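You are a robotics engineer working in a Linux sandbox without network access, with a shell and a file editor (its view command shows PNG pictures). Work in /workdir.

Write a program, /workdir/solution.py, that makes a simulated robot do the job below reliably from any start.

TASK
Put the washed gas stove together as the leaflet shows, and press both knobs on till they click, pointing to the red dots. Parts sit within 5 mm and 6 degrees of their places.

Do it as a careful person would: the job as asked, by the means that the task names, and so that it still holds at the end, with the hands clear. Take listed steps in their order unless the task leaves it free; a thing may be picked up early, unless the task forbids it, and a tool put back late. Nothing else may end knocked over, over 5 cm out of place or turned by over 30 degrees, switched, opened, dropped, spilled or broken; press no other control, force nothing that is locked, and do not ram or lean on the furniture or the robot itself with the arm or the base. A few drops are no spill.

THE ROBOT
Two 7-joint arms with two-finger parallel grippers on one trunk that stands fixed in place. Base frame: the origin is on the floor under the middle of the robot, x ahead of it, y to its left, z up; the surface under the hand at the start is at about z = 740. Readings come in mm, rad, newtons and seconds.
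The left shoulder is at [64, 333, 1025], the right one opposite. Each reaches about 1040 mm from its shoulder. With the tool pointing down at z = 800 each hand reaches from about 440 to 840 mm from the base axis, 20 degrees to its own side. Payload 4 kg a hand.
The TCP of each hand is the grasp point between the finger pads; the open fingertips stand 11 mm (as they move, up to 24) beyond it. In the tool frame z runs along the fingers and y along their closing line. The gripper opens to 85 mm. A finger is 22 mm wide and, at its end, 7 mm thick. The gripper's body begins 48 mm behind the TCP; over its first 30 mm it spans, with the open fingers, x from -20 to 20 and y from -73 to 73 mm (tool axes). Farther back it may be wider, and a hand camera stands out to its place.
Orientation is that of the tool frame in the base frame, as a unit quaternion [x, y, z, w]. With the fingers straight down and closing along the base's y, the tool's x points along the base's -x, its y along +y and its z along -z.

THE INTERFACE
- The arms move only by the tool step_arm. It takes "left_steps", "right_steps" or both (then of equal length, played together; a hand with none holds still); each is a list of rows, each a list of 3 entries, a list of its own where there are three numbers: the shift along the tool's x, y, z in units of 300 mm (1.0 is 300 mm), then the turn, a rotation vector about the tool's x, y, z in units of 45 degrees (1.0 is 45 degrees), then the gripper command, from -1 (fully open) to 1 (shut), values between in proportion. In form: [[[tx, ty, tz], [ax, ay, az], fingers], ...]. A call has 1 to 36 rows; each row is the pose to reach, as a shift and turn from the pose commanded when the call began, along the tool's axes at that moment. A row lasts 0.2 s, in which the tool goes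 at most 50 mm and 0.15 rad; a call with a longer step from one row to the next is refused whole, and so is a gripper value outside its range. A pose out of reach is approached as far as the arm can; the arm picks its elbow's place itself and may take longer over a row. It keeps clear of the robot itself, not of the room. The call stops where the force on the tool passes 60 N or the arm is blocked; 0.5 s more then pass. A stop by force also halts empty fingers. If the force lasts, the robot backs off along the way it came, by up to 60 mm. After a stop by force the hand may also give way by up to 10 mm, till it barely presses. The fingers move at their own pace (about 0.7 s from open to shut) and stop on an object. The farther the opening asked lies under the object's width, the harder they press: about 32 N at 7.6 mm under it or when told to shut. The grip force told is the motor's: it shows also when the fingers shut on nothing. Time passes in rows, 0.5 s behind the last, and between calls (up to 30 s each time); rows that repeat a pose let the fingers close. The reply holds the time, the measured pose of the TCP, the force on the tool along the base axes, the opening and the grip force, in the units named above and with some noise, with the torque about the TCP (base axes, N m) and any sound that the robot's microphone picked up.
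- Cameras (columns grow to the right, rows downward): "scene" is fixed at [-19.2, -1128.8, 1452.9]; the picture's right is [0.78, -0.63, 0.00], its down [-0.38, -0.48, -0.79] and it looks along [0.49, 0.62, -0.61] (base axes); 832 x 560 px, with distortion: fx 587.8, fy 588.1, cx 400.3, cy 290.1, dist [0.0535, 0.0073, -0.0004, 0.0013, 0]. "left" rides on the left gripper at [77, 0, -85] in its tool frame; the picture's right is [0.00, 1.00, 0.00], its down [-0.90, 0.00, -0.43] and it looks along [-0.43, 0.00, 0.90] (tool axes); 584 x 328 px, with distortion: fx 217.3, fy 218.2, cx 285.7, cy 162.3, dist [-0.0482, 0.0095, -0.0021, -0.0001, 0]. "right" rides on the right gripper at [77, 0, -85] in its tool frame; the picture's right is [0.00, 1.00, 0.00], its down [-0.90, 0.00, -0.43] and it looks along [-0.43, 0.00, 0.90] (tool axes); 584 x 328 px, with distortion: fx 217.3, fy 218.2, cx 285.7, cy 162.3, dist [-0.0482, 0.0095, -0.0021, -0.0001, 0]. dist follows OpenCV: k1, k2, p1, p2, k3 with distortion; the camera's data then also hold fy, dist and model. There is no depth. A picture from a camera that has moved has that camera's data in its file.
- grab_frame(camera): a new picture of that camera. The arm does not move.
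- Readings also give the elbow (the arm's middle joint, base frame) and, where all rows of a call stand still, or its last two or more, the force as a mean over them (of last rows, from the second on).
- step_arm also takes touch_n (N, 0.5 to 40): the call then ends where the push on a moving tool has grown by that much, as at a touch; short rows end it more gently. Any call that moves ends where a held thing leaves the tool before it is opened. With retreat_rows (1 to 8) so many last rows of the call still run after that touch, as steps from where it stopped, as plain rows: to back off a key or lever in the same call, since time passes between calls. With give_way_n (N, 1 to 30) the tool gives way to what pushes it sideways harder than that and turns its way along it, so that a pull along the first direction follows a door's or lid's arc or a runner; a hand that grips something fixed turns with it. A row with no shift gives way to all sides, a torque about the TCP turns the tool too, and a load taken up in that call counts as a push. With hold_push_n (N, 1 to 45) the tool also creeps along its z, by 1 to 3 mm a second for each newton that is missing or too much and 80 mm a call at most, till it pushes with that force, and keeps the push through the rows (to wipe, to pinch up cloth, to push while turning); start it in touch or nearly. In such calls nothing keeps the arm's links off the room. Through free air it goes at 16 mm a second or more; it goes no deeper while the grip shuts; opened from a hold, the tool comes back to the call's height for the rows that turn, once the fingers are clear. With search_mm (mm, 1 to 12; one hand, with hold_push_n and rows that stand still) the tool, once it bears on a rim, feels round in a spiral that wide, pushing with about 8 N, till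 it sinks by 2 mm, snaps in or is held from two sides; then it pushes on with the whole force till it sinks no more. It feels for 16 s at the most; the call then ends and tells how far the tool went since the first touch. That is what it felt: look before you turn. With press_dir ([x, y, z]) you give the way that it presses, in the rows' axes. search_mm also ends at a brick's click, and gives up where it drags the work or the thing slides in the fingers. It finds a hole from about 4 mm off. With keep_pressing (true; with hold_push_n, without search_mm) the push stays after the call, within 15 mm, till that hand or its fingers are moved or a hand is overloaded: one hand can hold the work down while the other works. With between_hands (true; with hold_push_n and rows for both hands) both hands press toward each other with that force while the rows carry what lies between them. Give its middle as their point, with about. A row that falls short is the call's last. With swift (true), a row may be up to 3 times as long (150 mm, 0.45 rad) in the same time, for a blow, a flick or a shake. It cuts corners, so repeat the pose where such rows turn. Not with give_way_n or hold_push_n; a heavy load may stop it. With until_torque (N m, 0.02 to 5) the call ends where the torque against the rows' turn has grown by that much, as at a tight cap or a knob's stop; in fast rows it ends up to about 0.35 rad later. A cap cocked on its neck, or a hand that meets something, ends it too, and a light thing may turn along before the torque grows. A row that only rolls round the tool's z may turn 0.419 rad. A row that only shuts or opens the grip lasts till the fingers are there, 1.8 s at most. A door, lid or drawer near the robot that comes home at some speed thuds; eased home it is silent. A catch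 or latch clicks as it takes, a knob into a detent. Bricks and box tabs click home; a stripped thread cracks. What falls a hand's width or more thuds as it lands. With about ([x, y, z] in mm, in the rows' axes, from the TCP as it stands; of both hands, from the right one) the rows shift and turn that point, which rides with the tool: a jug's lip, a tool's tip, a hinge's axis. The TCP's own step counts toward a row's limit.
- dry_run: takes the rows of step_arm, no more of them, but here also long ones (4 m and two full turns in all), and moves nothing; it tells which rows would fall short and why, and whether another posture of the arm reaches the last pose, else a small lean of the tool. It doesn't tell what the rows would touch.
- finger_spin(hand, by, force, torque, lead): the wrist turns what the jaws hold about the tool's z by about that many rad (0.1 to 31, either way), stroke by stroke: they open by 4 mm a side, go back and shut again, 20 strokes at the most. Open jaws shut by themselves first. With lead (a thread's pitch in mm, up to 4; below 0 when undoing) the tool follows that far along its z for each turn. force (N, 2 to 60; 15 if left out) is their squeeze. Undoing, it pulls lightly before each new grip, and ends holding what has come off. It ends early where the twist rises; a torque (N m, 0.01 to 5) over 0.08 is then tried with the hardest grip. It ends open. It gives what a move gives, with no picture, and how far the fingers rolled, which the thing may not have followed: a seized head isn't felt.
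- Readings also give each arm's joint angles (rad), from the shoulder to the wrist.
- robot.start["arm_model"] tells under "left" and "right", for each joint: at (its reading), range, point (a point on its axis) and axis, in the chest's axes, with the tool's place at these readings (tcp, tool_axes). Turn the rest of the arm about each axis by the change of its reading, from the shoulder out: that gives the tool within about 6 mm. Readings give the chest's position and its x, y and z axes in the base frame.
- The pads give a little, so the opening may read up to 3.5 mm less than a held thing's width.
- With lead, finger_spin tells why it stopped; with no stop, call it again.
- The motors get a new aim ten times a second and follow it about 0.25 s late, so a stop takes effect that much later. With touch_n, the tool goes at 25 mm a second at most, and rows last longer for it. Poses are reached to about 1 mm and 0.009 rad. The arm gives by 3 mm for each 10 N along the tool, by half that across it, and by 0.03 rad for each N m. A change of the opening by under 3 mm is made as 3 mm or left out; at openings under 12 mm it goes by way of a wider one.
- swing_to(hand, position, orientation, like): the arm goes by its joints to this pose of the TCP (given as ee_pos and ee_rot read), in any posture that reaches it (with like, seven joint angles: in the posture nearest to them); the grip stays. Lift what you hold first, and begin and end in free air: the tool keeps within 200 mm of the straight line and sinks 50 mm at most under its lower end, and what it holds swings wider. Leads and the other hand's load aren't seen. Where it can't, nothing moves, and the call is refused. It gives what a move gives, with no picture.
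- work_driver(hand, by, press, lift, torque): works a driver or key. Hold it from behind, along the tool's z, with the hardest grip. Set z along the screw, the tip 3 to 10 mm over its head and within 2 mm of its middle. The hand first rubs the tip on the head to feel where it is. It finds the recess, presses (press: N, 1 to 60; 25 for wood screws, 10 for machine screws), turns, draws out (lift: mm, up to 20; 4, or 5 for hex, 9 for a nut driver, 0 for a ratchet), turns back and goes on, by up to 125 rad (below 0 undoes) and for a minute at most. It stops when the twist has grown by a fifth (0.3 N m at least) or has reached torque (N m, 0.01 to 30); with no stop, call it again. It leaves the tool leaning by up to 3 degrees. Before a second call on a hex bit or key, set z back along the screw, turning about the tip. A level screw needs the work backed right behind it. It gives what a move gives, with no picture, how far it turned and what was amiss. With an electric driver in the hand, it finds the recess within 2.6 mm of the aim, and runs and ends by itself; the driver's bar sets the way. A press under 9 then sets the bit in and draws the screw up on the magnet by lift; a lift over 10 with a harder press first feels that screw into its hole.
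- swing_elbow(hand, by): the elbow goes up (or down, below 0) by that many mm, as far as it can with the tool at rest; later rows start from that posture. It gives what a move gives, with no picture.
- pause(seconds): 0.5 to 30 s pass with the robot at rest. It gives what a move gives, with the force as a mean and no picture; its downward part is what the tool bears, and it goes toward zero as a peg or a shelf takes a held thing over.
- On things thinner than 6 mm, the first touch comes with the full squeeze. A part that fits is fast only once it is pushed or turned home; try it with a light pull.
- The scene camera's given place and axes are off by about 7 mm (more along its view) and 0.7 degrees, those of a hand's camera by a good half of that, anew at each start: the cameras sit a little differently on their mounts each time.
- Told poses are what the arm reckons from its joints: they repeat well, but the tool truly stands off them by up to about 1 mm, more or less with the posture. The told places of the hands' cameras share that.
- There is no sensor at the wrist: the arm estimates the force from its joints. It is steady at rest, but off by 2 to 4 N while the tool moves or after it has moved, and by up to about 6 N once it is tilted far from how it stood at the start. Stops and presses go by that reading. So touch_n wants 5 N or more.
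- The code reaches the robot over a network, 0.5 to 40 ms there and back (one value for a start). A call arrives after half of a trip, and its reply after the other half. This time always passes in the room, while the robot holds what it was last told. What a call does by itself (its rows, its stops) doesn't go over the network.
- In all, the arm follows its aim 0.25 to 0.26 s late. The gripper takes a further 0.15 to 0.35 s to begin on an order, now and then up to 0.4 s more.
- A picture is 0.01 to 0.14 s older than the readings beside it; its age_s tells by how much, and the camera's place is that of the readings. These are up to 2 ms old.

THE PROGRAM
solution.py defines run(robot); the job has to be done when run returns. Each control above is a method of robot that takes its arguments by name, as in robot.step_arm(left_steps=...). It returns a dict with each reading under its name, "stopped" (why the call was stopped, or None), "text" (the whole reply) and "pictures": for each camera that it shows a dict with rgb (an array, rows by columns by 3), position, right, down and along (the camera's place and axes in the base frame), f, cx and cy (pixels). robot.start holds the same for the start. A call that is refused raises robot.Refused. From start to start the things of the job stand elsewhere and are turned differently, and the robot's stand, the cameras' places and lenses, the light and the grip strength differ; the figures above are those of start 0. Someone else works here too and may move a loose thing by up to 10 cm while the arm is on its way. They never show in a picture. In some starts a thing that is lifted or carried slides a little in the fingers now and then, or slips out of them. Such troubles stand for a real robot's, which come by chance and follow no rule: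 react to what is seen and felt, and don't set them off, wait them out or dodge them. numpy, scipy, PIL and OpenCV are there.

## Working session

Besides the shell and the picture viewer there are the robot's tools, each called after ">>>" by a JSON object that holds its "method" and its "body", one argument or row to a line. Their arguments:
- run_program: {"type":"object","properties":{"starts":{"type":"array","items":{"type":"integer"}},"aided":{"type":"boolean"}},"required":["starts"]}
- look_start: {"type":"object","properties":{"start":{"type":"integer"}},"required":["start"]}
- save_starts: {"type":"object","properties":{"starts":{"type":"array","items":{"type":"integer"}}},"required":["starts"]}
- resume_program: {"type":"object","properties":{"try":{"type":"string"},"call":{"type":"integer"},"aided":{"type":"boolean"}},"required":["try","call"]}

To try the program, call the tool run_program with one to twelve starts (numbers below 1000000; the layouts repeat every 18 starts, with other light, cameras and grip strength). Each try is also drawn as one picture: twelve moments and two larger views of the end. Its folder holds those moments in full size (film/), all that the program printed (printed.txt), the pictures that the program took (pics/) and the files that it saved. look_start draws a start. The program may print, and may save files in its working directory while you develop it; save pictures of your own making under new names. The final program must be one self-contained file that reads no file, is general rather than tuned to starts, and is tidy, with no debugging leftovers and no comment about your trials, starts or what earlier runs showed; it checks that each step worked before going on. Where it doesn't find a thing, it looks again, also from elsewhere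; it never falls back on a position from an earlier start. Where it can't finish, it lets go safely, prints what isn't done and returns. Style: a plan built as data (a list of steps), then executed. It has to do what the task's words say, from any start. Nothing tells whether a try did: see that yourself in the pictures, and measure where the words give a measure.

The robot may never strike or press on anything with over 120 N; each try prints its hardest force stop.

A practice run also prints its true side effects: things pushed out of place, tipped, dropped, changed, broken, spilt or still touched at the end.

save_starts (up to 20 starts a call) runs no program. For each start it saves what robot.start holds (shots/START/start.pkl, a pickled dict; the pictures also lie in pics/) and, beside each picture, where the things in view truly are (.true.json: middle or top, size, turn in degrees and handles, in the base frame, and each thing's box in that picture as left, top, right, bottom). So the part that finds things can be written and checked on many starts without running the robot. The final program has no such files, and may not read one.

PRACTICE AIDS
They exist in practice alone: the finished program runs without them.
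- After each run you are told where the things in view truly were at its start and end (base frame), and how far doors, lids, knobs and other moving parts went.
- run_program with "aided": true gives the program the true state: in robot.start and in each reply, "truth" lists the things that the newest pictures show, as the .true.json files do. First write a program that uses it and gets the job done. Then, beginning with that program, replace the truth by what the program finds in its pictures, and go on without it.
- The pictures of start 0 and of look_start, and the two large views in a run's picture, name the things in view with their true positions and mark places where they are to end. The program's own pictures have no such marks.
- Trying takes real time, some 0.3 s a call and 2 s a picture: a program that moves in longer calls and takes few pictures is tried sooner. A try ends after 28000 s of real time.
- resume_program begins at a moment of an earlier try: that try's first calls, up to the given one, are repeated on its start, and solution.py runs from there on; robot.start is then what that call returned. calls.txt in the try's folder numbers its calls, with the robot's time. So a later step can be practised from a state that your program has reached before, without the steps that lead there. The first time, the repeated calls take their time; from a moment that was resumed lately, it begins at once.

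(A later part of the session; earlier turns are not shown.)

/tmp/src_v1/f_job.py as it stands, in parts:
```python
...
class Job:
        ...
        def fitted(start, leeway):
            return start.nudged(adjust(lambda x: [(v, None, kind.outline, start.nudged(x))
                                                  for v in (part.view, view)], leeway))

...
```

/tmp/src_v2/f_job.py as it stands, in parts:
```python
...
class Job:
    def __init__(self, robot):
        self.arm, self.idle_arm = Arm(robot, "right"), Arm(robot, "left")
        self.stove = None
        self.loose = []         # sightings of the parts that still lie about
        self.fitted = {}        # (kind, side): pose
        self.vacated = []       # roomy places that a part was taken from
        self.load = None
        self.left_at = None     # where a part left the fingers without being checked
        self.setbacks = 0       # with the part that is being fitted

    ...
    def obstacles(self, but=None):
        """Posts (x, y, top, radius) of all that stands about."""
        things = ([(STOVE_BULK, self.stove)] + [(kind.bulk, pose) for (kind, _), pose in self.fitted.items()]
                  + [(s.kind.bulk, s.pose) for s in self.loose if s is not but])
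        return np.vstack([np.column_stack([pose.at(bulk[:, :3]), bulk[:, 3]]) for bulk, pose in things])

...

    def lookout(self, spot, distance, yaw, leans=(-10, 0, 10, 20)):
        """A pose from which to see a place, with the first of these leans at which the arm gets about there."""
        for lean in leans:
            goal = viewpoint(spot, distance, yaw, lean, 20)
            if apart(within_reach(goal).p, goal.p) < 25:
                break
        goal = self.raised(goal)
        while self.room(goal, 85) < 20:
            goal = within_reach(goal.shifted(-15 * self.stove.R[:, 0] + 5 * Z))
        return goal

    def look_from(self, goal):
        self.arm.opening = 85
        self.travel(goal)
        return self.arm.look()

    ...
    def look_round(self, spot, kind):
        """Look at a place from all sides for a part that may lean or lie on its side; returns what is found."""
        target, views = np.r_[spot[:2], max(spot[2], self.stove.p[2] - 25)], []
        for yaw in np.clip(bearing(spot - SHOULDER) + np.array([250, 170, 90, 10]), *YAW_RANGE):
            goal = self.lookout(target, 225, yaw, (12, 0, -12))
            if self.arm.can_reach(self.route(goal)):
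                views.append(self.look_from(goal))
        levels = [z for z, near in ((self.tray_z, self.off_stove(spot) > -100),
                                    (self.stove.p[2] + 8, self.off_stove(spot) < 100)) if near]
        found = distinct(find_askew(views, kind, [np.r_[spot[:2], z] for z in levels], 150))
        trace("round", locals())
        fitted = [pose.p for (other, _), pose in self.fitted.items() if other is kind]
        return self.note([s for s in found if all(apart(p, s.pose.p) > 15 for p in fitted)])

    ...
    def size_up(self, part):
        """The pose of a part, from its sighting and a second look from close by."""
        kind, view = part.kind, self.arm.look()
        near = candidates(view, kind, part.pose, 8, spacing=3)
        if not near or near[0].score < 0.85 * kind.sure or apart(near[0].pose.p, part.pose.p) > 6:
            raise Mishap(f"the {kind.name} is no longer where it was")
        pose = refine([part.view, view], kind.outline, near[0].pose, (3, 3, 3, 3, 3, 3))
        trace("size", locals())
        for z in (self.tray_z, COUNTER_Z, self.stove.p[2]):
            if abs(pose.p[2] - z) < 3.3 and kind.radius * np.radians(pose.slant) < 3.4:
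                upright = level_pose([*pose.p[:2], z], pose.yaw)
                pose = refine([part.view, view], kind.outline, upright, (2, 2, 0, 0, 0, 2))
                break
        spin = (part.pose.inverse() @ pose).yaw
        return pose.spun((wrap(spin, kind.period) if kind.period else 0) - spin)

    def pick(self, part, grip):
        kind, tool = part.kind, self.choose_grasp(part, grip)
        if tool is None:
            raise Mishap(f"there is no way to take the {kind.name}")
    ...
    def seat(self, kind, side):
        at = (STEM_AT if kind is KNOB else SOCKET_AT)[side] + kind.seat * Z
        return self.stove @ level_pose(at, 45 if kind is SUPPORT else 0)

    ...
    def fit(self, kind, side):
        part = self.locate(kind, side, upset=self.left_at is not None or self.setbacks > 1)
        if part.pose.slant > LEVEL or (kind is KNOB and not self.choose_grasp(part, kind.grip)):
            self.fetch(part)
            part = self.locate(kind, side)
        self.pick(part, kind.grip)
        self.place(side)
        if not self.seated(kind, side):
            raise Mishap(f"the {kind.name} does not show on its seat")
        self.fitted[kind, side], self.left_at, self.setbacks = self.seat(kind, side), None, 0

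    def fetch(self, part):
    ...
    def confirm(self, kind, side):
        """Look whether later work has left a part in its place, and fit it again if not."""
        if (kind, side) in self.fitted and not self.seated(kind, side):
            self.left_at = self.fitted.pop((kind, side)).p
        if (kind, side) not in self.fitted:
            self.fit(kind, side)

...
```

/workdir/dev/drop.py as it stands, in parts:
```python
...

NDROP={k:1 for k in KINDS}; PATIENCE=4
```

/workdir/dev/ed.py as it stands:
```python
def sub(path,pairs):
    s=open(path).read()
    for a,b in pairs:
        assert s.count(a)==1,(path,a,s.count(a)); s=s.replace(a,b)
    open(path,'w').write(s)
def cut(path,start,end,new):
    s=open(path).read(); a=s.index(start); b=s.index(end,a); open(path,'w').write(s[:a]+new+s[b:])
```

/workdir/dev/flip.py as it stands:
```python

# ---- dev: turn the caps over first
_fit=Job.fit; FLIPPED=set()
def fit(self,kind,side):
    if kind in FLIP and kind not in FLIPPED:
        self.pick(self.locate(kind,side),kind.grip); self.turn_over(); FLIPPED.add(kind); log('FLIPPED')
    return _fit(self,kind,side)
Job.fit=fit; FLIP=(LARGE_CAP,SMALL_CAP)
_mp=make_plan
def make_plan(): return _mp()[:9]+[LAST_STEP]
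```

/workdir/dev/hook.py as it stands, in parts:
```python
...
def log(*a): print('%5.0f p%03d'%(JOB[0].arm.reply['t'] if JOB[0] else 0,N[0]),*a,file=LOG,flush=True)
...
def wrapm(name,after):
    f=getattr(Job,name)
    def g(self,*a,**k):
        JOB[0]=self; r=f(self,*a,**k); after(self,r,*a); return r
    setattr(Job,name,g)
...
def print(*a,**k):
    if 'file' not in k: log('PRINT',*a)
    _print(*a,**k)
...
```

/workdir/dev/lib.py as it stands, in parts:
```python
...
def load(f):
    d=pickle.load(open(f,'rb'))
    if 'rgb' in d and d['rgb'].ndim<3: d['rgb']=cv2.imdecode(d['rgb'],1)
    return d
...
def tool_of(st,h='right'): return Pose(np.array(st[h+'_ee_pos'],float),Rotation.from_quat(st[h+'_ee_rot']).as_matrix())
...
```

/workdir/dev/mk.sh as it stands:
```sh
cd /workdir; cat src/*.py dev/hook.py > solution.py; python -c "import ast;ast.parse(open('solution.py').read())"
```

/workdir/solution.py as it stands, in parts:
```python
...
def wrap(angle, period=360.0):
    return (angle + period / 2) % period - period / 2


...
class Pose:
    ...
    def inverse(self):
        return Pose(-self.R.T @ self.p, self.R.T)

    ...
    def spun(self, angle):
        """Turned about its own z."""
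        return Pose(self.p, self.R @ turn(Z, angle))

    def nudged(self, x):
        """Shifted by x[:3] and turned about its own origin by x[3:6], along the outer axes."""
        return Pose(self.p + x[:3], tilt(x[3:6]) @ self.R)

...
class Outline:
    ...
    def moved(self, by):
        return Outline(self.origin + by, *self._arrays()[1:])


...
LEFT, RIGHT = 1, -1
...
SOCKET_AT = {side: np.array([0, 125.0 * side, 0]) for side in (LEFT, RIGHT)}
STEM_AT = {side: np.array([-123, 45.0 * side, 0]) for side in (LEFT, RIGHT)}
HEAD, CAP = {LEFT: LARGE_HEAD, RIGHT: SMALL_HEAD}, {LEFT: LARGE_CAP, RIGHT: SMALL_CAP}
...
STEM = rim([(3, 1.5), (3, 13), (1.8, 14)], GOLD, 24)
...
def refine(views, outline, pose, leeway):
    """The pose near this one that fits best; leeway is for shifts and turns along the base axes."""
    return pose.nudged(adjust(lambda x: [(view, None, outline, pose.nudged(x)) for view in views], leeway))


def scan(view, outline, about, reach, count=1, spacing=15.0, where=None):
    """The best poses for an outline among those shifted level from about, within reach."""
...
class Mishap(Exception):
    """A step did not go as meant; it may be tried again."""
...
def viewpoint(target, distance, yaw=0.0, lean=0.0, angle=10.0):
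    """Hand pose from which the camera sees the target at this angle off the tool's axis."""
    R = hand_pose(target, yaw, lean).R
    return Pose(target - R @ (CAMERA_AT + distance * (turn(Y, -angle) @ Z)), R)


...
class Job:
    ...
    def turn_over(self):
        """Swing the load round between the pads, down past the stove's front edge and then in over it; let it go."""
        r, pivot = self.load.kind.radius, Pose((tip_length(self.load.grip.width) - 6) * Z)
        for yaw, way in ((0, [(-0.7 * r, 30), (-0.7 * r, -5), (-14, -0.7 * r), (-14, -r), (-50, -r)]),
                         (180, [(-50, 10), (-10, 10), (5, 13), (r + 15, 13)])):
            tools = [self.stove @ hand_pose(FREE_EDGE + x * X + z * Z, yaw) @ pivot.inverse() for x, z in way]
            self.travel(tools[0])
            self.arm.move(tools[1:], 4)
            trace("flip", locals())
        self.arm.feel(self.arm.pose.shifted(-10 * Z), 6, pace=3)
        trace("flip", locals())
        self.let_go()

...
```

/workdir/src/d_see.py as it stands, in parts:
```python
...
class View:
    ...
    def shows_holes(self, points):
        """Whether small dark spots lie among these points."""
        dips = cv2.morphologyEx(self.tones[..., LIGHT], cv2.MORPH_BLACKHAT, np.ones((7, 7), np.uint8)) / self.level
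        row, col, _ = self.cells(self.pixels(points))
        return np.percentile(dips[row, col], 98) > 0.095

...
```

```bash
cd /workdir && sed -i 's/98) > 0.095/98) > 0.13/' src/d_see.py && sh dev/mk.sh && cat dev/drop.py >> solution.py && sed -i 's/^NDROP={k:1 for k in KINDS}; PATIENCE=4/NDROP={k:1 for k in KINDS}/' solution.py && tail -3 solution.py
```

```text
        log('REST',[(t['centre'],t['tilt'],t['foot_top_z']) for t in TRUTH[0] or [] if TN.get(t['name']) is DROPPED[0]]); DROPPED[0]=None

NDROP={k:1 for k in KINDS}
```

>>> {"method": "run_program", "body": {
  "starts": [13,8,23,34],
  "aided": true
}}

```text
start 13: the program ran to its end; ended at 1105 s after 563 calls; force stops 0; side effects: none; picture: runs/045_start13/film.png
truly, at the start (base frame, mm): gas stove middle [450.0, -351.0, 784.0], turned -90.0 degrees; drip tray middle [378.0, -698.0, 750.0], turned -42.0 degrees; large burner head middle [480.0, -838.0, 757.0], turned -42.0 degrees; large brass burner cap middle [370.0, -834.0, 754.0], turned -42.0 degrees; pan support middle [563.0, -703.0, 770.0], turned -42.0 degrees; drip tray middle [484.0, -17.0, 750.0], turned -40.0 degrees; small burner head middle [565.0, 136.0, 757.0], turned -40.0 degrees; small brass burner cap middle [456.0, 116.0, 754.0], turned -40.0 degrees; pan support middle [667.0, 15.0, 770.0], turned -40.0 degrees; stove knob middle [585.0, -837.0, 756.0], turned -62.0 degrees; stove knob middle [669.0, 151.0, 756.0], turned -110.0 degrees; light blue tray middle [578.0, 52.0, 745.0], turned -85.0 degrees; blue tray middle [481.0, -753.0, 745.0], turned -87.0 degrees; leaflet middle [712.0, -337.0, 873.0], turned -84.0 degrees
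truly, at the end (base frame, mm): gas stove middle [456.0, -350.0, 784.0], turned -89.0 degrees; drip tray middle [483.0, -464.0, 821.0], turned -40.0 degrees; large burner head middle [477.0, -216.0, 830.0], turned -52.0 degrees; large brass burner cap middle [476.0, -217.0, 847.0], turned -27.0 degrees; pan support middle [563.0, -703.0, 770.0], turned -42.0 degrees; drip tray middle [477.0, -214.0, 821.0], turned -34.0 degrees; small burner head middle [483.0, -464.0, 830.0], turned -79.0 degrees; small brass burner cap middle [482.0, -463.0, 847.0], turned 12.0 degrees; pan support middle [667.0, 15.0, 770.0], turned -40.0 degrees; stove knob middle [585.0, -837.0, 756.0], turned -62.0 degrees; stove knob middle [669.0, 151.0, 756.0], turned -110.0 degrees; blue glass cloth middle [381.0, 327.0, 760.0], its own corners [[422.0, 265.0, 753.0], [351.0, 303.0, 741.0], [343.0, 368.0, 741.0], [437.0, 340.0, 757.0]], 21% lying open; leaflet middle [712.0, -337.0, 873.0], turned -84.0 degrees; red dishcloth middle [529.0, 338.0, 757.0], its own corners [[539.0, 346.0, 741.0], [503.0, 308.0, 741.0], [513.0, 406.0, 755.0], [588.0, 378.0, 741.0]], 21% lying open; blue tray middle [481.0, -753.0, 745.0], turned -87.0 degrees
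fit the drip tray on the left: dropped
fit the drip tray on the right: dropped
fit the large burner head on the left: dropped
fit the small burner head on the right: dropped
fit the large burner cap on the left: dropped
fit the large burner cap on the left: the large burner cap had to be turned over
fit the small burner cap on the right: dropped
fit the small burner cap on the right: the small burner cap does not show on its seat
fit the small burner cap on the right: the small burner cap does not show on its seat
fit the small burner cap on the right: the small burner cap does not show on its seat
fit the small burner cap on the right: the small burner cap does not show on its seat
fit the small burner cap on the right: the arm was stopped: stopped in row 4 (right hand): the held thing left the tool; the commanded pose is now the measured one
Not done: fit the small burner cap on the right; fit the pan support on the left; fit the pan support on the right; fit the knob on the left; fit the knob on the right; check the large burner cap on the left; check the small burner cap on the right; check the pan support on the left; check the pan support on the right; check the knob on the left; check the knob on the right

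start 8: the program ran to its end; ended at 1480 s after 722 calls; force stops 0; side effects: none; picture: runs/045_start8/film.png
truly, at the start (base frame, mm): gas stove middle [400.0, -401.0, 784.0], turned -90.0 degrees; drip tray middle [288.0, -794.0, 750.0], turned -28.0 degrees; large burner head middle [421.0, -904.0, 757.0], turned -28.0 degrees; large brass burner cap middle [313.0, -927.0, 754.0], turned -28.0 degrees; pan support middle [469.0, -754.0, 770.0], turned -28.0 degrees; drip tray middle [403.0, -27.0, 750.0], turned -48.0 degrees; small burner head middle [506.0, 113.0, 757.0], turned -48.0 degrees; small brass burner cap middle [396.0, 109.0, 754.0], turned -48.0 degrees; pan support middle [589.0, -22.0, 770.0], turned -48.0 degrees; stove knob middle [523.0, -878.0, 756.0], turned -48.0 degrees; stove knob middle [611.0, 112.0, 756.0], turned -118.0 degrees; light blue tray middle [506.0, 27.0, 745.0], turned -93.0 degrees; leaflet middle [678.0, -397.0, 873.0], turned -91.0 degrees
truly, at the end (base frame, mm): gas stove middle [400.0, -401.0, 784.0], turned -90.0 degrees; drip tray middle [424.0, -516.0, 821.0], turned -28.0 degrees; large burner head middle [424.0, -267.0, 830.0], turned -22.0 degrees; large brass burner cap middle [424.0, -268.0, 847.0], turned -25.0 degrees; pan support middle [425.0, -516.0, 841.0], turned -45.0 degrees; drip tray middle [424.0, -268.0, 821.0], turned -49.0 degrees; small burner head middle [424.0, -516.0, 830.0], turned -121.0 degrees; small brass burner cap middle [424.0, -517.0, 847.0], turned -45.0 degrees; pan support middle [424.0, -267.0, 841.0], turned -44.0 degrees; stove knob middle [302.0, -436.0, 829.0], turned -89.0 degrees; stove knob middle [302.0, -346.0, 829.0], turned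 -89.0 degrees; blue glass cloth middle [331.0, 277.0, 760.0], its own corners [[372.0, 215.0, 753.0], [301.0, 253.0, 741.0], [293.0, 318.0, 741.0], [387.0, 290.0, 757.0]], 21% lying open; red dishcloth middle [479.0, 288.0, 757.0], its own corners [[489.0, 296.0, 741.0], [453.0, 258.0, 741.0], [463.0, 356.0, 755.0], [538.0, 328.0, 741.0]], 21% lying open; leaflet middle [678.0, -397.0, 873.0], turned -91.0 degrees; blue tray middle [401.0, -822.0, 745.0], turned -73.0 degrees
fit the drip tray on the left: dropped
fit the drip tray on the right: dropped
fit the large burner head on the left: dropped
fit the small burner head on the right: dropped
fit the large burner cap on the left: dropped
fit the small burner cap on the right: dropped
fit the pan support on the left: dropped
fit the pan support on the left: the pan support did not go down on its seat
fit the pan support on the right: dropped
fit the knob on the left: dropped
fit the knob on the right: dropped
The stove is put together.

start 23: the program ran to its end; ended at 1297 s after 646 calls; force stops 0; side effects: none; picture: runs/045_start23/film.png
truly, at the start (base frame, mm): gas stove middle [450.0, -351.0, 784.0], turned -90.0 degrees; drip tray middle [407.0, -678.0, 750.0], turned -49.0 degrees; large burner head middle [493.0, -829.0, 757.0], turned -49.0 degrees; large brass burner cap middle [384.0, -812.0, 754.0], turned -49.0 degrees; pan support middle [591.0, -705.0, 770.0], turned -49.0 degrees; drip tray middle [495.0, -25.0, 750.0], turned -41.0 degrees; small burner head middle [579.0, 127.0, 757.0], turned -41.0 degrees; small brass burner cap middle [470.0, 109.0, 754.0], turned -41.0 degrees; pan support middle [678.0, 4.0, 770.0], turned -41.0 degrees; stove knob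 middle [597.0, -840.0, 756.0], turned -69.0 degrees; stove knob middle [683.0, 140.0, 756.0], turned -111.0 degrees; light blue tray middle [590.0, 43.0, 745.0], turned -86.0 degrees
truly, at the end (base frame, mm): gas stove middle [450.0, -351.0, 784.0], turned -90.0 degrees; drip tray middle [477.0, -465.0, 821.0], turned -43.0 degrees; large burner head middle [475.0, -217.0, 830.0], turned -41.0 degrees; large brass burner cap middle [476.0, -217.0, 847.0], turned -53.0 degrees; pan support middle [476.0, -465.0, 841.0], turned -45.0 degrees; drip tray middle [475.0, -215.0, 821.0], turned -33.0 degrees; small burner head middle [474.0, -467.0, 830.0], turned -22.0 degrees; small brass burner cap middle [473.0, -467.0, 847.0], turned -42.0 degrees; pan support middle [475.0, -215.0, 841.0], turned -45.0 degrees; stove knob middle [352.0, -386.0, 829.0], turned -90.0 degrees; stove knob middle [352.0, -296.0, 829.0], turned -89.0 degrees; blue glass cloth middle [381.0, 327.0, 760.0], its own corners [[422.0, 265.0, 753.0], [351.0, 303.0, 741.0], [343.0, 368.0, 741.0], [437.0, 340.0, 757.0]], 21% lying open; red dishcloth middle [529.0, 338.0, 757.0], its own corners [[539.0, 346.0, 741.0], [503.0, 308.0, 741.0], [513.0, 406.0, 755.0], [588.0, 378.0, 741.0]], 21% lying open; blue tray middle [503.0, -744.0, 745.0], turned -94.0 degrees; leaflet middle [747.0, -360.0, 873.0], turned -89.0 degrees
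fit the drip tray on the left: dropped
fit the drip tray on the right: dropped
fit the large burner head on the left: the arm was stopped: stopped in row 5 (right hand): the held thing left the tool; the commanded pose is now the measured one
fit the large burner head on the left: dropped
fit the small burner head on the right: dropped
fit the large burner cap on the left: dropped
fit the small burner cap on the right: dropped
fit the pan support on the left: dropped
fit the pan support on the right: dropped
fit the knob on the left: dropped
fit the knob on the right: dropped
The stove is put together.

start 34: the program ran to its end; ended at 1573 s after 749 calls; force stops 0; side effects: none; picture: runs/045_start34/film.png
truly, at the start (base frame, mm): gas stove middle [500.0, -400.0, 784.0], turned -90.0 degrees; drip tray middle [418.0, -750.0, 750.0], turned -41.0 degrees; large burner head middle [522.0, -889.0, 757.0], turned -41.0 degrees; large brass burner cap middle [411.0, -886.0, 754.0], turned -41.0 degrees; pan support middle [603.0, -753.0, 770.0], turned -41.0 degrees; drip tray middle [507.0, -40.0, 750.0], turned -46.0 degrees; small burner head middle [606.0, 103.0, 757.0], turned -46.0 degrees; small brass burner cap middle [496.0, 95.0, 754.0], turned -46.0 degrees; pan support middle [692.0, -30.0, 770.0], turned -46.0 degrees; stove knob middle [627.0, -887.0, 756.0], turned -61.0 degrees; stove knob middle [711.0, 105.0, 756.0], turned -116.0 degrees; light blue tray middle [609.0, 17.0, 745.0], turned -91.0 degrees; blue glass cloth middle [431.0, 278.0, 760.0], its own corners [[472.0, 216.0, 753.0], [401.0, 253.0, 741.0], [393.0, 319.0, 741.0], [487.0, 290.0, 757.0]], 21% lying open; red dishcloth middle [579.0, 288.0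, 757.0], its own corners [[589.0, 296.0, 741.0], [553.0, 258.0, 741.0], [563.0, 356.0, 755.0], [638.0, 328.0, 741.0]], 21% lying open
truly, at the end (base frame, mm): gas stove middle [500.0, -400.0, 784.0], turned -90.0 degrees; drip tray middle [526.0, -513.0, 821.0], turned -37.0 degrees; large burner head middle [524.0, -266.0, 830.0], turned 48.0 degrees; large brass burner cap middle [524.0, -267.0, 847.0], turned -48.0 degrees; pan support middle [526.0, -513.0, 841.0], turned -45.0 degrees; drip tray middle [526.0, -268.0, 821.0], turned -42.0 degrees; small burner head middle [525.0, -515.0, 830.0], turned -41.0 degrees; small brass burner cap middle [525.0, -516.0, 847.0], turned -103.0 degrees; pan support middle [526.0, -267.0, 841.0], turned -45.0 degrees; stove knob middle [402.0, -346.0, 829.0], turned -90.0 degrees; stove knob middle [507.0, -40.0, 756.0], turned 10.0 degrees; blue glass cloth middle [431.0, 278.0, 760.0], its own corners [[472.0, 216.0, 753.0], [401.0, 253.0, 741.0], [393.0, 319.0, 741.0], [487.0, 290.0, 757.0]], 21% lying open; leaflet middle [797.0, -400.0, 873.0], turned -90.0 degrees; blue tray middle [521.0, -804.0, 745.0], turned -86.0 degrees; red dishcloth middle [579.0, 288.0, 757.0], its own corners [[589.0, 296.0, 741.0], [553.0, 258.0, 741.0], [563.0, 356.0, 755.0], [638.0, 328.0, 741.0]], 21% lying open
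fit the drip tray on the left: dropped
fit the drip tray on the right: dropped
fit the large burner head on the left: dropped
fit the small burner head on the right: dropped
fit the large burner cap on the left: dropped
fit the small burner cap on the right: dropped
fit the pan support on the left: dropped
fit the pan support on the right: dropped
fit the knob on the left: dropped
fit the knob on the right: dropped
fit the knob on the right: the knob is no longer where it was
fit the knob on the right: the arm fell short of its goal
fit the knob on the right: row 1 steps farther than a row can; nothing moved
fit the knob on the right: the fingers missed the knob
fit the knob on the right: the fingers missed the knob
Not done: fit the knob on the right; check the large burner cap on the left; check the small burner cap on the right; check the pan support on the left; check the pan support on the right; check the knob on the left; check the knob on the right
```

```bash
cd /workdir && grep -n -A14 -E "holes 0.0" runs/045_start13/log.txt | sed 's/array//g; s/burner //g' | cut -c1-190 | head -40; echo; tail -48 runs/045_start34/log.txt | sed 's/array//g; s/burner //g; s/  */ /g' | cut -c1-200
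```

```text
72:  533 p074  holes 0.035
73-  550 p076 over [ 376.6 -694.   740.1] ['large cap 0.80 [ 375. -696.  745.]', 'pan support 0.76 [ 563. -703.  745.]']
74-  550 p076 grasp large cap (([ 375. , -695.9,  767.4]), 15, 0)
75-  553 p077  size large cap 0.80 [ 374.7 -697.3  746.3] slant 0.4 true-est [ 2.2  0.3 -2.3] tilt 180
76:  559 p078  holes 0.035
77-  573 p079  flip gap 58.3 [1.2, -0.8, -1.8] [-204.2 -184.6  -17.6] [(([-206., -184.,  -30.]), 106)]
78-  588 p080  flip gap 58.1 [-2.8, -1.7, 5.0] [-109.7 -185.    26.7] [(([-105., -184.,   16.]), 17)]
79-  589 p081  flip gap 58.1 [-0.7, -0.8, -1.3] [-106.2 -185.    20.6] [(([-101., -184.,   10.]), 0)]
80-  593 p081 PRINT fit the large cap on the left: the large cap had to be turned over
81-  607 p085 round large cap [ 368.8 -527.   813. ] [('0.75', ([ 374.7, -527. ,  825.8]), 1)] [([375.0, -526.0, 825.0], 0)]
82-  607 p085 grasp large cap (([ 374.5, -527.3,  838.6]), 15, 1)
83-  631 p086  size large cap 0.86 [ 375.2 -526.6  814.5] slant 5.7 true-est [0.5 1.3 0.6] tilt 0
84-  637 p087  holes 0.283
85-  644 p088  load large cap gap 58.3 err [-1.3  0.5 -0.3] tilt 0 est 0   
86-  646 p089  load large cap gap 58.3 err [-1.5  0.4 -0.1] tilt 0 est 0   
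87-  646 p089  aim 0.85 [ 2.3 -0.4  0. ]
88-  649 p090  load large cap gap 58.3 err [-1.3 -0.  -0.6] tilt 0 est 0   
89-  651 p090  down [-0.  -0.  -0.4] [-0.4, -0.3, 0.4] : the force on the tool changed None yaw 15
90-  656 p091  seat large cap 0.87 [ 1.7 -0.4 -0. ] 0.2 true-est [-0.6 -0.1 -0.4] tilt 0

 1162 p156 grasp knob None
 1162 p156 grasp knob (([ 625. , -884.2, 772.7]), 133, 16)
 1166 p157 size knob 0.81 [ 626.9 -886.3 744.3] slant 1.2 true-est [ 0.3 -0.4 -0.3] tilt 0
 1193 p160 over [ 417.1 -750. 743.8] ['knob 0.85 [ 417. -750. 745.]']
 1193 p160 grasp knob (([ 417.4, -750.2, 783.9]), 31, 0)
 1195 p161 size knob 0.92 [ 417.3 -750.2 744.3] slant 2.4 true-est [ 0.2 0. -0.3] tilt 0
 1210 p163 load knob gap 10.1 err [ 0.1 0.6 -0.4] tilt 1 est 0 dyaw -0 
 1212 p164 load knob gap 10.1 err [-0.2 -0.1 -0.1] tilt 1 est 0 dyaw 0 
 1212 p164 aim 0.97 [0.1 0.8 0. ]
 1214 p165 load knob gap 10.1 err [0.2 0.3 0.3] tilt 0 est 0 dyaw -0 
 1216 p165 down [ 0.2 -0.6 1.4] [0.1, -1.4, 2.4] : the force on the tool changed None yaw 0
 1218 p165 heard/stop snap None [ 402.4 -346. 856.4]
 1218 p165 press [ 402.4 -346. 856.4] [-4.4, -2.1, 27.7] snap None gap 10.1
 1226 p166 seat knob 0.89 [ 0.6 0.2 -0. ] 0.3 true-est [-0.4 -0.4 -0.1] tilt 0
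 1231 p167 over [ 545.9 -810.5 744.1] []
 1236 p168 over [543.9 29.5 744.1] []
 1243 p169 over [ 546.3 -990.5 744.1] []
 1249 p170 over [543.4 209.5 744.1] ['knob 0.89 [409. 179. 744.]']
 1249 p170 grasp knob (([409. , 179.4, 783.1]), 157, 0)
 1249 p170 grasp knob (([409. , 179.4, 783.1]), 157, 0)
 1254 p171 size knob 0.91 [407.6 180.3 741.5] slant 0.0 true-est [-0.6 -0.3 -1.5] tilt 0
 1266 p172 DROP knob 9 at [413.4 11.4 925.9] thud
 1269 p172 PRINT fit the knob on the right: dropped
 1285 p176 round knob [413.8 12.6 744.1] [('0.64', ([460.1, -7.7, 761.2]), 4)] [([402.0, -346.0, 829.0], 0), ([459.0, -10.0, 756.0], 137)]
 1285 p176 grasp knob (([460. , -8.1, 777. ]), 47, 4)
 1306 p177 PRINT fit the knob on the right: the knob is no longer where it was
 1326 p181 round knob [459.4 -8.2 749.2] [('0.73', ([463.3, -2.8, 764.8]), 41)] [([402.0, -346.0, 829.0], 0), ([459.0, -10.0, 756.0], 137)]
 1326 p181 grasp knob (([467.5, 3.8, 780.4]), 47, 18)
 1351 p182 size knob 0.76 [458.4 -9.5 756.2] slant 43.8 true-est [-4.4 -7.1 -8.9] tilt 137
 1355 p182 PRINT fit the knob on the right: the arm fell short of its goal
 1375 p186 round knob [458.6 -9.2 755.8] [('0.72', ([463.5, -3.2, 764.3]), 43)] [([402.0, -346.0, 829.0], 0), ([459.0, -10.0, 756.0], 137)]
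 1375 p186 grasp knob (([467.3, 1.3, 780.9]), 229, 3)
 1401 p187 size knob 0.74 [458.6 -9.3 756.4] slant 42.9 true-est [-4.5 -7.2 -9.2] tilt 137
 1406 p187 PRINT fit the knob on the right: row 1 steps farther than a row can; nothing moved
 1413 p189 round knob [458.2 -9.4 755.6] [('0.60', ([463.4, -3.2, 765.2]), 41)] [([402.0, -346.0, 829.0], 0), ([459.0, -10.0, 756.0], 137)]
 1413 p189 grasp knob (([466.8, 0.9, 782. ]), 233, 2)
 1427 p190 size knob 0.70 [458.4 -9.5 756.3] slant 43.2 true-est [-4.3 -7.1 -9. ] tilt 137
 1455 p193 over [507.3 -39.5 756.4] []
 1474 p197 round knob [507.3 -39.5 756.4] [('0.77', ([506.5, -39.9, 767.9]), 0)] [([402.0, -346.0, 829.0], 0), ([507.0, -40.0, 756.0], 180)]
 1474 p197 grasp knob (([506.6, -39.9, 795.2]), 61, 0)
 1497 p198 size knob 0.76 [506.4 -39.9 755.6] slant 0.2 true-est [ 0.6 -0.1 -11.6] tilt 180
 1512 p199 PRINT fit the knob on the right: the fingers missed the knob
 1527 p203 round knob [506.5 -40. 755.9] [('0.76', ([506.6, -40. , 767.8]), 2)] [([402.0, -346.0, 829.0], 0), ([507.0, -40.0, 756.0], 180)]
 1527 p203 grasp knob (([507.5, -39.8, 795. ]), 169, 2)
 1527 p203 grasp knob (([507.5, -39.8, 795. ]), 169, 2)
 1551 p204 size knob 0.74 [506.1 -40.3 756. ] slant 1.8 true-est [ 0.5 0.3 -12. ] tilt 180
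 1564 p205 PRINT fit the knob on the right: the fingers missed the knob
 1573 p205 PRINT Not done: fit the knob on the right; check the large cap on the left; check the small cap on the right; check the pan support on the left; check the pan support on the right; check th
```

```bash
cd /workdir && cat > /tmp/y.py <<'E'
exec(open('/workdir/dev/lib.py').read())
out=[]
for d in sorted(glob.glob('runs/02[4-9]_*')+glob.glob('runs/030_*')+glob.glob('runs/045_*')):
    prev=None
    for f in sorted(glob.glob(d+'/p[0-9]*.pkl')):
        p=pickle.load(open(f,'rb'))
        if 'by' not in p: break
        T=tool_of(p['state'])
        if p['by'][0] in('pick','grasp') and prev and prev[0]=='size_up':
            out.append((np.linalg.norm(Rotation.from_matrix(prev[1].R.T@T.R).as_rotvec(degrees=True)),f[5:],p['state']['right_finger_gap']))
        prev=(p['by'][0],T)
out.sort(reverse=True); print(len(out)); 
for o in out[:12]: print('%.1f'%o[0],*o[1:])
E
python /tmp/y.py
```

```text
438
135.5 045_start34/p199.pkl 0.0
97.0 045_start34/p205.pkl 0.0
27.4 045_start34/p191.pkl 33.8
7.0 045_start13/p074.pkl 58.3
6.4 029_start158/p052.pkl 47.2
6.2 045_start23/p054.pkl 56.8
5.5 045_start8/p022.pkl 5.3
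5.2 029_start161/p070.pkl 35.1
5.2 024_start44/p055.pkl 47.6
4.9 045_start13/p100.pkl 47.2
4.5 045_start13/p115.pkl 47.5
4.5 045_start8/p099.pkl 47.9
```

```bash
cd /workdir && python - <<'E'
exec(open('dev/ed.py').read())
f='src/f_job.py'
sub(f,[
('(180, [(-50, 10), (-10, 10), (5, 13), (r + 15, 13)])):','(180, [(-50, r - 13), (-14, r - 13), (-2, r - 8), (10, r - 10), (r + 15, 13)])):'),
('''        spin = (part.pose.inverse() @ pose).yaw
        return pose.spun((wrap(spin, kind.period) if kind.period else 0) - spin)
''','''        spin = (part.pose.inverse() @ pose).yaw
        turned = wrap(spin, kind.period) if kind.period else 0
        if abs(turned) > 15:
            raise Mishap(f"the {kind.name} is not turned as it seemed")
        return pose.spun(turned - spin)
'''),
('''            self.turn_over()
''','''            self.turn_over()
            self.follow_stove()
'''),
('''    def lookout(self''','''    def follow_stove(self):
        """Measure anew where the stove stands, by its stems and its burners; it is light enough to be nudged."""
        tops = {side: CAP[side] if (CAP[side], side) in self.fitted else HEAD[side] for side in (LEFT, RIGHT)}
        outline = reduce(add, [STEM.moved(STEM_AT[side]) + kind.body.moved(SOCKET_AT[side] + kind.seat * Z)
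                               for side, kind in tops.items()])
        view = self.look_from(self.stove @ viewpoint(-20 * X, 240, 0, 0, 12))
        for pose in scan(view, outline, self.stove, 15):
            self.stove = refine([view], outline, pose, (3, 3, 0, 0, 0, 1.5))

    def lookout(self'''),
('self.fitted = {}        # (kind, side): pose','self.fitted = []        # (kind, side) of the parts that are in their places'),
('[(kind.bulk, pose) for (kind, _), pose in self.fitted.items()]','[(kind.bulk, self.seat(kind, side)) for kind, side in self.fitted]'),
('fitted = [pose.p for (other, _), pose in self.fitted.items() if other is kind]','fitted = [self.seat(kind, side).p for other, side in self.fitted if other is kind]'),
('''        self.fitted[kind, side], self.left_at, self.setbacks = self.seat(kind, side), None, 0
''','''        self.fitted.append((kind, side))
        self.left_at, self.setbacks = None, 0
'''),
('''            self.left_at = self.fitted.pop((kind, side)).p
''','''            self.fitted.remove((kind, side))
            self.left_at = self.seat(kind, side).p
'''),
])
open('dev/hook.py','a').write('''wrapm('follow_stove',lambda s,r:log('follow',s.stove.p,round(s.stove.yaw,2),[(t['centre'],t['yaw']) for t in TRUTH[0] or [] if t['name']=='gas stove']))
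''')
sub('dev/flip.py',[("self.turn_over();","self.turn_over(); self.follow_stove();")])
E
grep -n "fitted" src/*.py | cut -c1-150; sh dev/mk.sh; cat dev/flip.py >> solution.py
```

```text
src/c_parts.py:31:    seat: float             # height of its underside over the stove's top, once fitted
src/d_see.py:166:    leeway of zero. Edges may all lie a little outside or inside; that is fitted too.
src/f_job.py:80:        self.fitted = []        # (kind, side) of the parts that are in their places
src/f_job.py:84:        self.setbacks = 0       # with the part that is being fitted
src/f_job.py:103:        things = ([(STOVE_BULK, self.stove)] + [(kind.bulk, self.seat(kind, side)) for kind, side in self.fitted]
src/f_job.py:186:        tops = {side: CAP[side] if (CAP[side], side) in self.fitted else HEAD[side] for side in (LEFT, RIGHT)}
src/f_job.py:220:        wanted = {kind for kind, side in SEATS if (kind, side) not in self.fitted}
src/f_job.py:232:        fitted = [self.seat(kind, side).p for other, side in self.fitted if other is kind]
src/f_job.py:239:                     if all(apart(p, s.pose.p) > 15 for p in fitted)]
src/f_job.py:393:        caged = kind is CAP[side] and (SUPPORT, side) in self.fitted
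src/f_job.py:496:        self.fitted.append((kind, side))
src/f_job.py:519:        if (kind, side) in self.fitted and not self.seated(kind, side):
src/f_job.py:520:            self.fitted.remove((kind, side))
src/f_job.py:522:        if (kind, side) not in self.fitted:
```

>>> {"method": "run_program", "body": {
  "starts": [13,106],
  "aided": true
}}

```text
start 13: the program ran to its end; ended at 848 s after 426 calls; force stops 0; side effects: none; picture: runs/046_start13/film.png
truly, at the start (base frame, mm): gas stove middle [450.0, -351.0, 784.0], turned -90.0 degrees; drip tray middle [378.0, -698.0, 750.0], turned -42.0 degrees; large burner head middle [480.0, -838.0, 757.0], turned -42.0 degrees; large brass burner cap middle [370.0, -834.0, 754.0], turned -42.0 degrees; pan support middle [563.0, -703.0, 770.0], turned -42.0 degrees; drip tray middle [484.0, -17.0, 750.0], turned -40.0 degrees; small burner head middle [565.0, 136.0, 757.0], turned -40.0 degrees; small brass burner cap middle [456.0, 116.0, 754.0], turned -40.0 degrees; pan support middle [667.0, 15.0, 770.0], turned -40.0 degrees; stove knob middle [585.0, -837.0, 756.0], turned -62.0 degrees; stove knob middle [669.0, 151.0, 756.0], turned -110.0 degrees; light blue tray middle [578.0, 52.0, 745.0], turned -85.0 degrees; blue tray middle [481.0, -753.0, 745.0], turned -87.0 degrees; leaflet middle [712.0, -337.0, 873.0], turned -84.0 degrees
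truly, at the end (base frame, mm): gas stove middle [452.0, -351.0, 784.0], turned -90.0 degrees; drip tray middle [478.0, -466.0, 821.0], turned -41.0 degrees; large burner head middle [476.0, -216.0, 830.0], turned -35.0 degrees; large brass burner cap middle [475.0, -216.0, 847.0], turned -45.0 degrees; pan support middle [563.0, -703.0, 770.0], turned -42.0 degrees; drip tray middle [475.0, -216.0, 821.0], turned -37.0 degrees; small burner head middle [477.0, -467.0, 830.0], turned -39.0 degrees; small brass burner cap middle [477.0, -466.0, 847.0], turned -116.0 degrees; pan support middle [667.0, 15.0, 770.0], turned -40.0 degrees; stove knob middle [585.0, -837.0, 756.0], turned -62.0 degrees; stove knob middle [669.0, 151.0, 756.0], turned -110.0 degrees; blue glass cloth middle [381.0, 327.0, 760.0], its own corners [[422.0, 265.0, 753.0], [351.0, 303.0, 741.0], [343.0, 368.0, 741.0], [437.0, 340.0, 757.0]], 21% lying open; leaflet middle [712.0, -337.0, 873.0], turned -84.0 degrees; red dishcloth middle [529.0, 338.0, 757.0], its own corners [[539.0, 346.0, 741.0], [503.0, 308.0, 741.0], [513.0, 406.0, 755.0], [588.0, 378.0, 741.0]], 21% lying open; blue tray middle [481.0, -753.0, 745.0], turned -87.0 degrees
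fit the large burner cap on the left: the large burner cap had to be turned over
fit the small burner cap on the right: the small burner cap had to be turned over
fit the small burner cap on the right: the arm was stopped: stopped in row 12 (right hand): the held thing left the tool; the commanded pose is now the measured one
fit the small burner cap on the right: the small burner cap had to be turned over
The stove is put together.

start 106: the program ran to its end; ended at 708 s after 360 calls; force stops 0; side effects: none; picture: runs/046_start106/film.png
truly, at the start (base frame, mm): gas stove middle [500.0, -401.0, 784.0], turned -90.0 degrees; drip tray middle [417.0, -750.0, 750.0], turned -41.0 degrees; large burner head middle [521.0, -889.0, 757.0], turned -41.0 degrees; large brass burner cap middle [411.0, -886.0, 754.0], turned -41.0 degrees; pan support middle [603.0, -753.0, 770.0], turned -41.0 degrees; drip tray middle [507.0, -40.0, 750.0], turned -46.0 degrees; small burner head middle [606.0, 102.0, 757.0], turned -46.0 degrees; small brass burner cap middle [496.0, 95.0, 754.0], turned -46.0 degrees; pan support middle [692.0, -30.0, 770.0], turned -46.0 degrees; stove knob middle [626.0, -887.0, 756.0], turned -61.0 degrees; stove knob middle [711.0, 105.0, 756.0], turned -116.0 degrees; light blue tray middle [609.0, 17.0, 745.0], turned -91.0 degrees; blue tray middle [521.0, -804.0, 745.0], turned -86.0 degrees
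truly, at the end (base frame, mm): gas stove middle [500.0, -401.0, 784.0], turned -90.0 degrees; drip tray middle [525.0, -516.0, 821.0], turned -41.0 degrees; large burner head middle [524.0, -266.0, 830.0], turned -26.0 degrees; large brass burner cap middle [523.0, -267.0, 847.0], turned -45.0 degrees; pan support middle [603.0, -753.0, 770.0], turned -41.0 degrees; drip tray middle [525.0, -265.0, 821.0], turned -46.0 degrees; small burner head middle [524.0, -516.0, 830.0], turned -46.0 degrees; small brass burner cap middle [524.0, -517.0, 847.0], turned -77.0 degrees; pan support middle [692.0, -30.0, 770.0], turned -46.0 degrees; stove knob middle [627.0, -887.0, 756.0], turned -61.0 degrees; stove knob middle [711.0, 105.0, 756.0], turned -116.0 degrees; blue glass cloth middle [431.0, 277.0, 760.0], its own corners [[472.0, 215.0, 753.0], [401.0, 253.0, 741.0], [393.0, 318.0, 741.0], [487.0, 290.0, 757.0]], 21% lying open; leaflet middle [796.0, -401.0, 873.0], turned -90.0 degrees; blue tray middle [521.0, -804.0, 745.0], turned -86.0 degrees; red dishcloth middle [579.0, 288.0, 757.0], its own corners [[589.0, 296.0, 741.0], [553.0, 258.0, 741.0], [563.0, 356.0, 755.0], [638.0, 328.0, 741.0]], 21% lying open
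fit the large burner cap on the left: the large burner cap had to be turned over
fit the small burner cap on the right: the fingers missed the small burner cap
fit the small burner cap on the right: the small burner cap had to be turned over
The stove is put together.
```

```bash
cd /workdir && grep -hE "flip|FLIP|follow| stove |round small|heard|PRINT" runs/046_start*/log.txt | sed 's/array//g; s/burner //g; s/  */ /g' | cut -c1-150
```

```text
 26 p007 stove [ 524.8 -390.9 814.5] 0.09 [-1.3 2.5 2.3] [-2.2 1. -1.4]
 217 p041 flip gap 58.8 [0.6, -1.0, -2.3] [-203.8 -184.8 -16.5] [(([-205., -185., -28.]), 68)]
 233 p042 flip gap 58.0 [-1.6, -1.8, 9.6] [-109.7 -185.8 28.2] [(([-107., -186., 19.]), 155)]
 234 p043 flip gap 58.0 [2.3, -1.8, 12.0] [-106.1 -185.1 20.1] [(([-103., -186., 12.]), 176)]
 248 p044 follow [ 524.2 -391.4 814.5] 0.12 [([500.0, -401.0, 784.0], -90.0)]
 248 p044 FLIPPED
 318 p051 flip gap 58.0 [-0.4, -0.9, -0.2] [-204. -184.5 -16.7] [(([-207., -184., -29.]), 121)]
 335 p052 flip gap 58.0 [2.4, -1.7, 11.2] [-106.2 -185.3 28.9] [(([-101., -185., 19.]), 26)]
 336 p053 flip gap 58.0 [1.2, -1.9, 0.3] [-107.7 -184.4 20.1] [(([-101., -184., 11.]), 2)]
 347 p054 follow [ 524.4 -391.1 814.5] 0.1 [([500.0, -401.0, 784.0], -90.0)]
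 347 p054 PRINT fit the large cap on the left: the large cap had to be turned over
 451 p068 flip gap 48.0 [-0.6, -1.3, -0.7] [-204. -184.5 -9.3] [(([-206., -185., -25.]), 51)]
 467 p069 flip gap 47.2 [-3.8, -1.7, 9.1] [-115.1 -185.5 30.1] [(([-113., -186., 17.]), 149)]
 469 p070 flip gap 47.2 [-0.8, -1.5, -2.2] [-110.3 -185.2 23.6] [(([-107., -186., 12.]), 175)]
 480 p071 follow [ 523.9 -391.1 814.5] 0.44 [([500.0, -401.0, 784.0], -90.0)]
 480 p071 FLIPPED
 498 p075 round small cap [ 414.5 -576.7 812.3] [('0.84', ([ 419.3, -576.8, 824.9]), 5)] [([419.0, -577.0, 825.0], 180)]
 552 p081 PRINT fit the small cap on the right: the fingers missed the small cap
 578 p085 flip gap 47.2 [0.9, -1.5, -1.1] [-204.2 -185.4 -8.9] [(([-206., -185., -18.]), 125)]
 595 p086 flip gap 47.2 [2.4, -1.0, 7.0] [-112.1 -184.9 30.1] [(([-112., -185., 21.]), 49)]
 596 p087 flip gap 47.2 [0.3, -1.6, 0.4] [-112. -184.8 30. ] [(([-112., -185., 21.]), 49)]
 607 p088 follow [ 523.9 -391.3 814.5] 0.38 [([500.0, -401.0, 784.0], -90.0)]
 607 p088 PRINT fit the small cap on the right: the small cap had to be turned over
 625 p092 round small cap [ 409.8 -577. 818.8] [('0.86', ([ 414.7, -577.2, 823.8]), 8)] [([415.0, -577.0, 825.0], 0)]
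 708 p102 PRINT The stove is put together.
 24 p007 stove [ 475.2 -341.6 814.7] 0.09 [ 0.8 -2.5 -0.3] [ 0.8 -2.3 -1.4]
 214 p041 flip gap 58.3 [-1.0, -0.5, -1.4] [-203.3 -185.1 -17.2] [(([-207., -185., -30.]), 70)]
 230 p042 flip gap 58.1 [-2.6, -1.3, 5.5] [-109.6 -184.6 26.3] [(([-105., -184., 14.]), 166)]
 231 p043 flip gap 58.1 [0.1, -0.6, -0.1] [-108.5 -184.4 22. ] [(([-103., -184., 10.]), 178)]
 242 p044 follow [ 475.4 -342.1 814.7] 0.1 [([450.0, -350.0, 784.0], -90.0)]
 242 p044 FLIPPED
 312 p051 flip gap 58.1 [0.3, -0.7, -1.8] [-204. -184.9 -16.2] [(([-209., -185., -29.]), 121)]
 328 p052 flip gap 58.1 [-3.0, -0.4, 7.4] [-109.4 -185.1 28.2] [(([-104., -185., 18.]), 25)]
 329 p053 flip gap 58.1 [0.1, -0.3, -1.4] [-105.5 -185.1 21.9] [(([ -99., -185., 13.]), 3)]
 340 p054 follow [ 475.2 -341.9 814.7] 0.09 [([450.0, -351.0, 784.0], -90.0)]
 340 p054 PRINT fit the large cap on the left: the large cap had to be turned over
 441 p068 flip gap 47.2 [0.6, -0.7, -1.9] [-203.4 -185.3 -8.9] [(([-206., -185., -23.]), 50)]
 457 p069 flip gap 47.2 [-2.4, -0.6, 5.3] [-113.7 -184.9 28.3] [(([-113., -185., 17.]), 147)]
 458 p070 flip gap 47.2 [-0.1, 0.1, 0.5] [-112.9 -184.8 27.5] [(([-113., -185., 17.]), 149)]
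 469 p071 follow [ 476.6 -342.4 814.7] 0.42 [([451.0, -351.0, 784.0], -90.0)]
 469 p071 FLIPPED
 487 p075 round small cap [ 362.5 -526.7 817.4] [('0.87', ([ 372.9, -530.5, 821.7]), 12)] [([372.0, -530.0, 825.0], 180)]
 553 p082 flip gap 47.2 [-0.1, -0.4, -1.6] [-204.4 -184.7 -8.8] [(([-207., -184., -23.]), 123)]
 569 p083 flip gap 47.2 [-3.4, 0.0, 10.3] [-113.6 -185.3 30.4] [(([-112., -185., 18.]), 39)]
 570 p084 flip gap 47.2 [0.1, 0.5, -1.8] [-111.9 -185. 30.1] [(([-110., -185., 18.]), 30)]
 581 p085 follow [ 476.4 -342.4 814.7] 0.39 [([452.0, -351.0, 784.0], -90.0)]
 581 p085 PRINT fit the small cap on the right: the small cap had to be turned over
 600 p089 round small cap [ 366.3 -528.3 819.9] [('0.77', ([ 371.6, -526.6, 819. ]), 14)] [([370.0, -528.0, 825.0], 0)]
 634 p091 heard/stop thud stopped in row 12 (right hand): the held thing left the tool; the commanded pose is now the measured one [ 379. -697.1 863.5
 634 p091 PRINT fit the small cap on the right: the arm was stopped: stopped in row 12 (right hand): the held thing left the tool; the commanded pose 
 650 p095 round small cap [ 378.2 -699.9 744.2] [('0.89', ([ 384. , -765.4, 752.2]), 9)] [([385.0, -766.0, 754.0], 180)]
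 713 p102 flip gap 47.2 [-0.1, -0.4, -1.7] [-203.7 -184.8 -8.6] [(([-206., -184., -24.]), 123)]
 730 p103 flip gap 47.2 [0.5, -1.2, 13.5] [-112.7 -185.5 30.5] [(([-113., -185., 18.]), 39)]
 732 p104 flip gap 47.2 [-0.2, -1.2, -1.0] [-113.4 -185.3 29.1] [(([-113., -185., 17.]), 31)]
 743 p105 follow [ 476.3 -342.2 814.7] 0.46 [([452.0, -351.0, 784.0], -90.0)]
 743 p105 PRINT fit the small cap on the right: the small cap had to be turned over
 761 p109 round small cap [ 364.3 -528.5 818.4] [('0.82', ([ 365.4, -527.7, 825. ]), 4)] [([366.0, -527.0, 825.0], 0)]
 848 p119 PRINT The stove is put together.
```

```bash
cd /workdir && python - <<'E'
import glob,re,collections
C=collections.defaultdict(list)
for f in sorted(glob.glob('runs/0[234]*/log.txt')):
    L=open(f).read().splitlines()
    for i,l in enumerate(L):
        m=re.search(r'PRINT fit the (.*) on the \w+: (dropped|.*left the tool|.*slipped out)',l)
        if m:
            r=next((x for x in L[i:i+8] if ' round ' in x),None)
            if r:
                t=re.findall(r'\(\[([-\d., ]+)\], (\d+)\)',r[r.rfind('] [('):])
                C[m[1].split()[-1],m[2]=='dropped'].append(max([int(b) for a,b in t],default=None))
for k,v in sorted(C.items()): print(k,v)
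E
```

```text
('cap', False) [None, None, 180]
('cap', True) [46, 20, 2, 0, 1, 22, None, None, None, None, None, None, None, None, None, None, 180, 0, 0, 18, 9, 25, 20, 0]
('head', False) [None, 0]
('head', True) [51, 51, 0, 51, 167, 51, 20, 0, None, None, None, None, None, None, None, None, None, None, None, None, None, None, None, None, 6, 0, 6, 51, 23, 0, 0, 24]
('knob', True) [0, 0, 0, 0, 0, 0, 0, None, None, None, 0, 0, 0, 137, 0, 0]
('support', False) [37]
('support', True) [41, 15, 34, 0, 0, 0, 4, None, None, None, None, None, 0, 6, 18, 4, 32, 0]
('tray', False) [None, None, 0]
('tray', True) [None, None, None, None, None, None, None, None, None, None, None, None, None, None, None, None, 0, 0, 10, 0, 9, 10, 5, 8]
```

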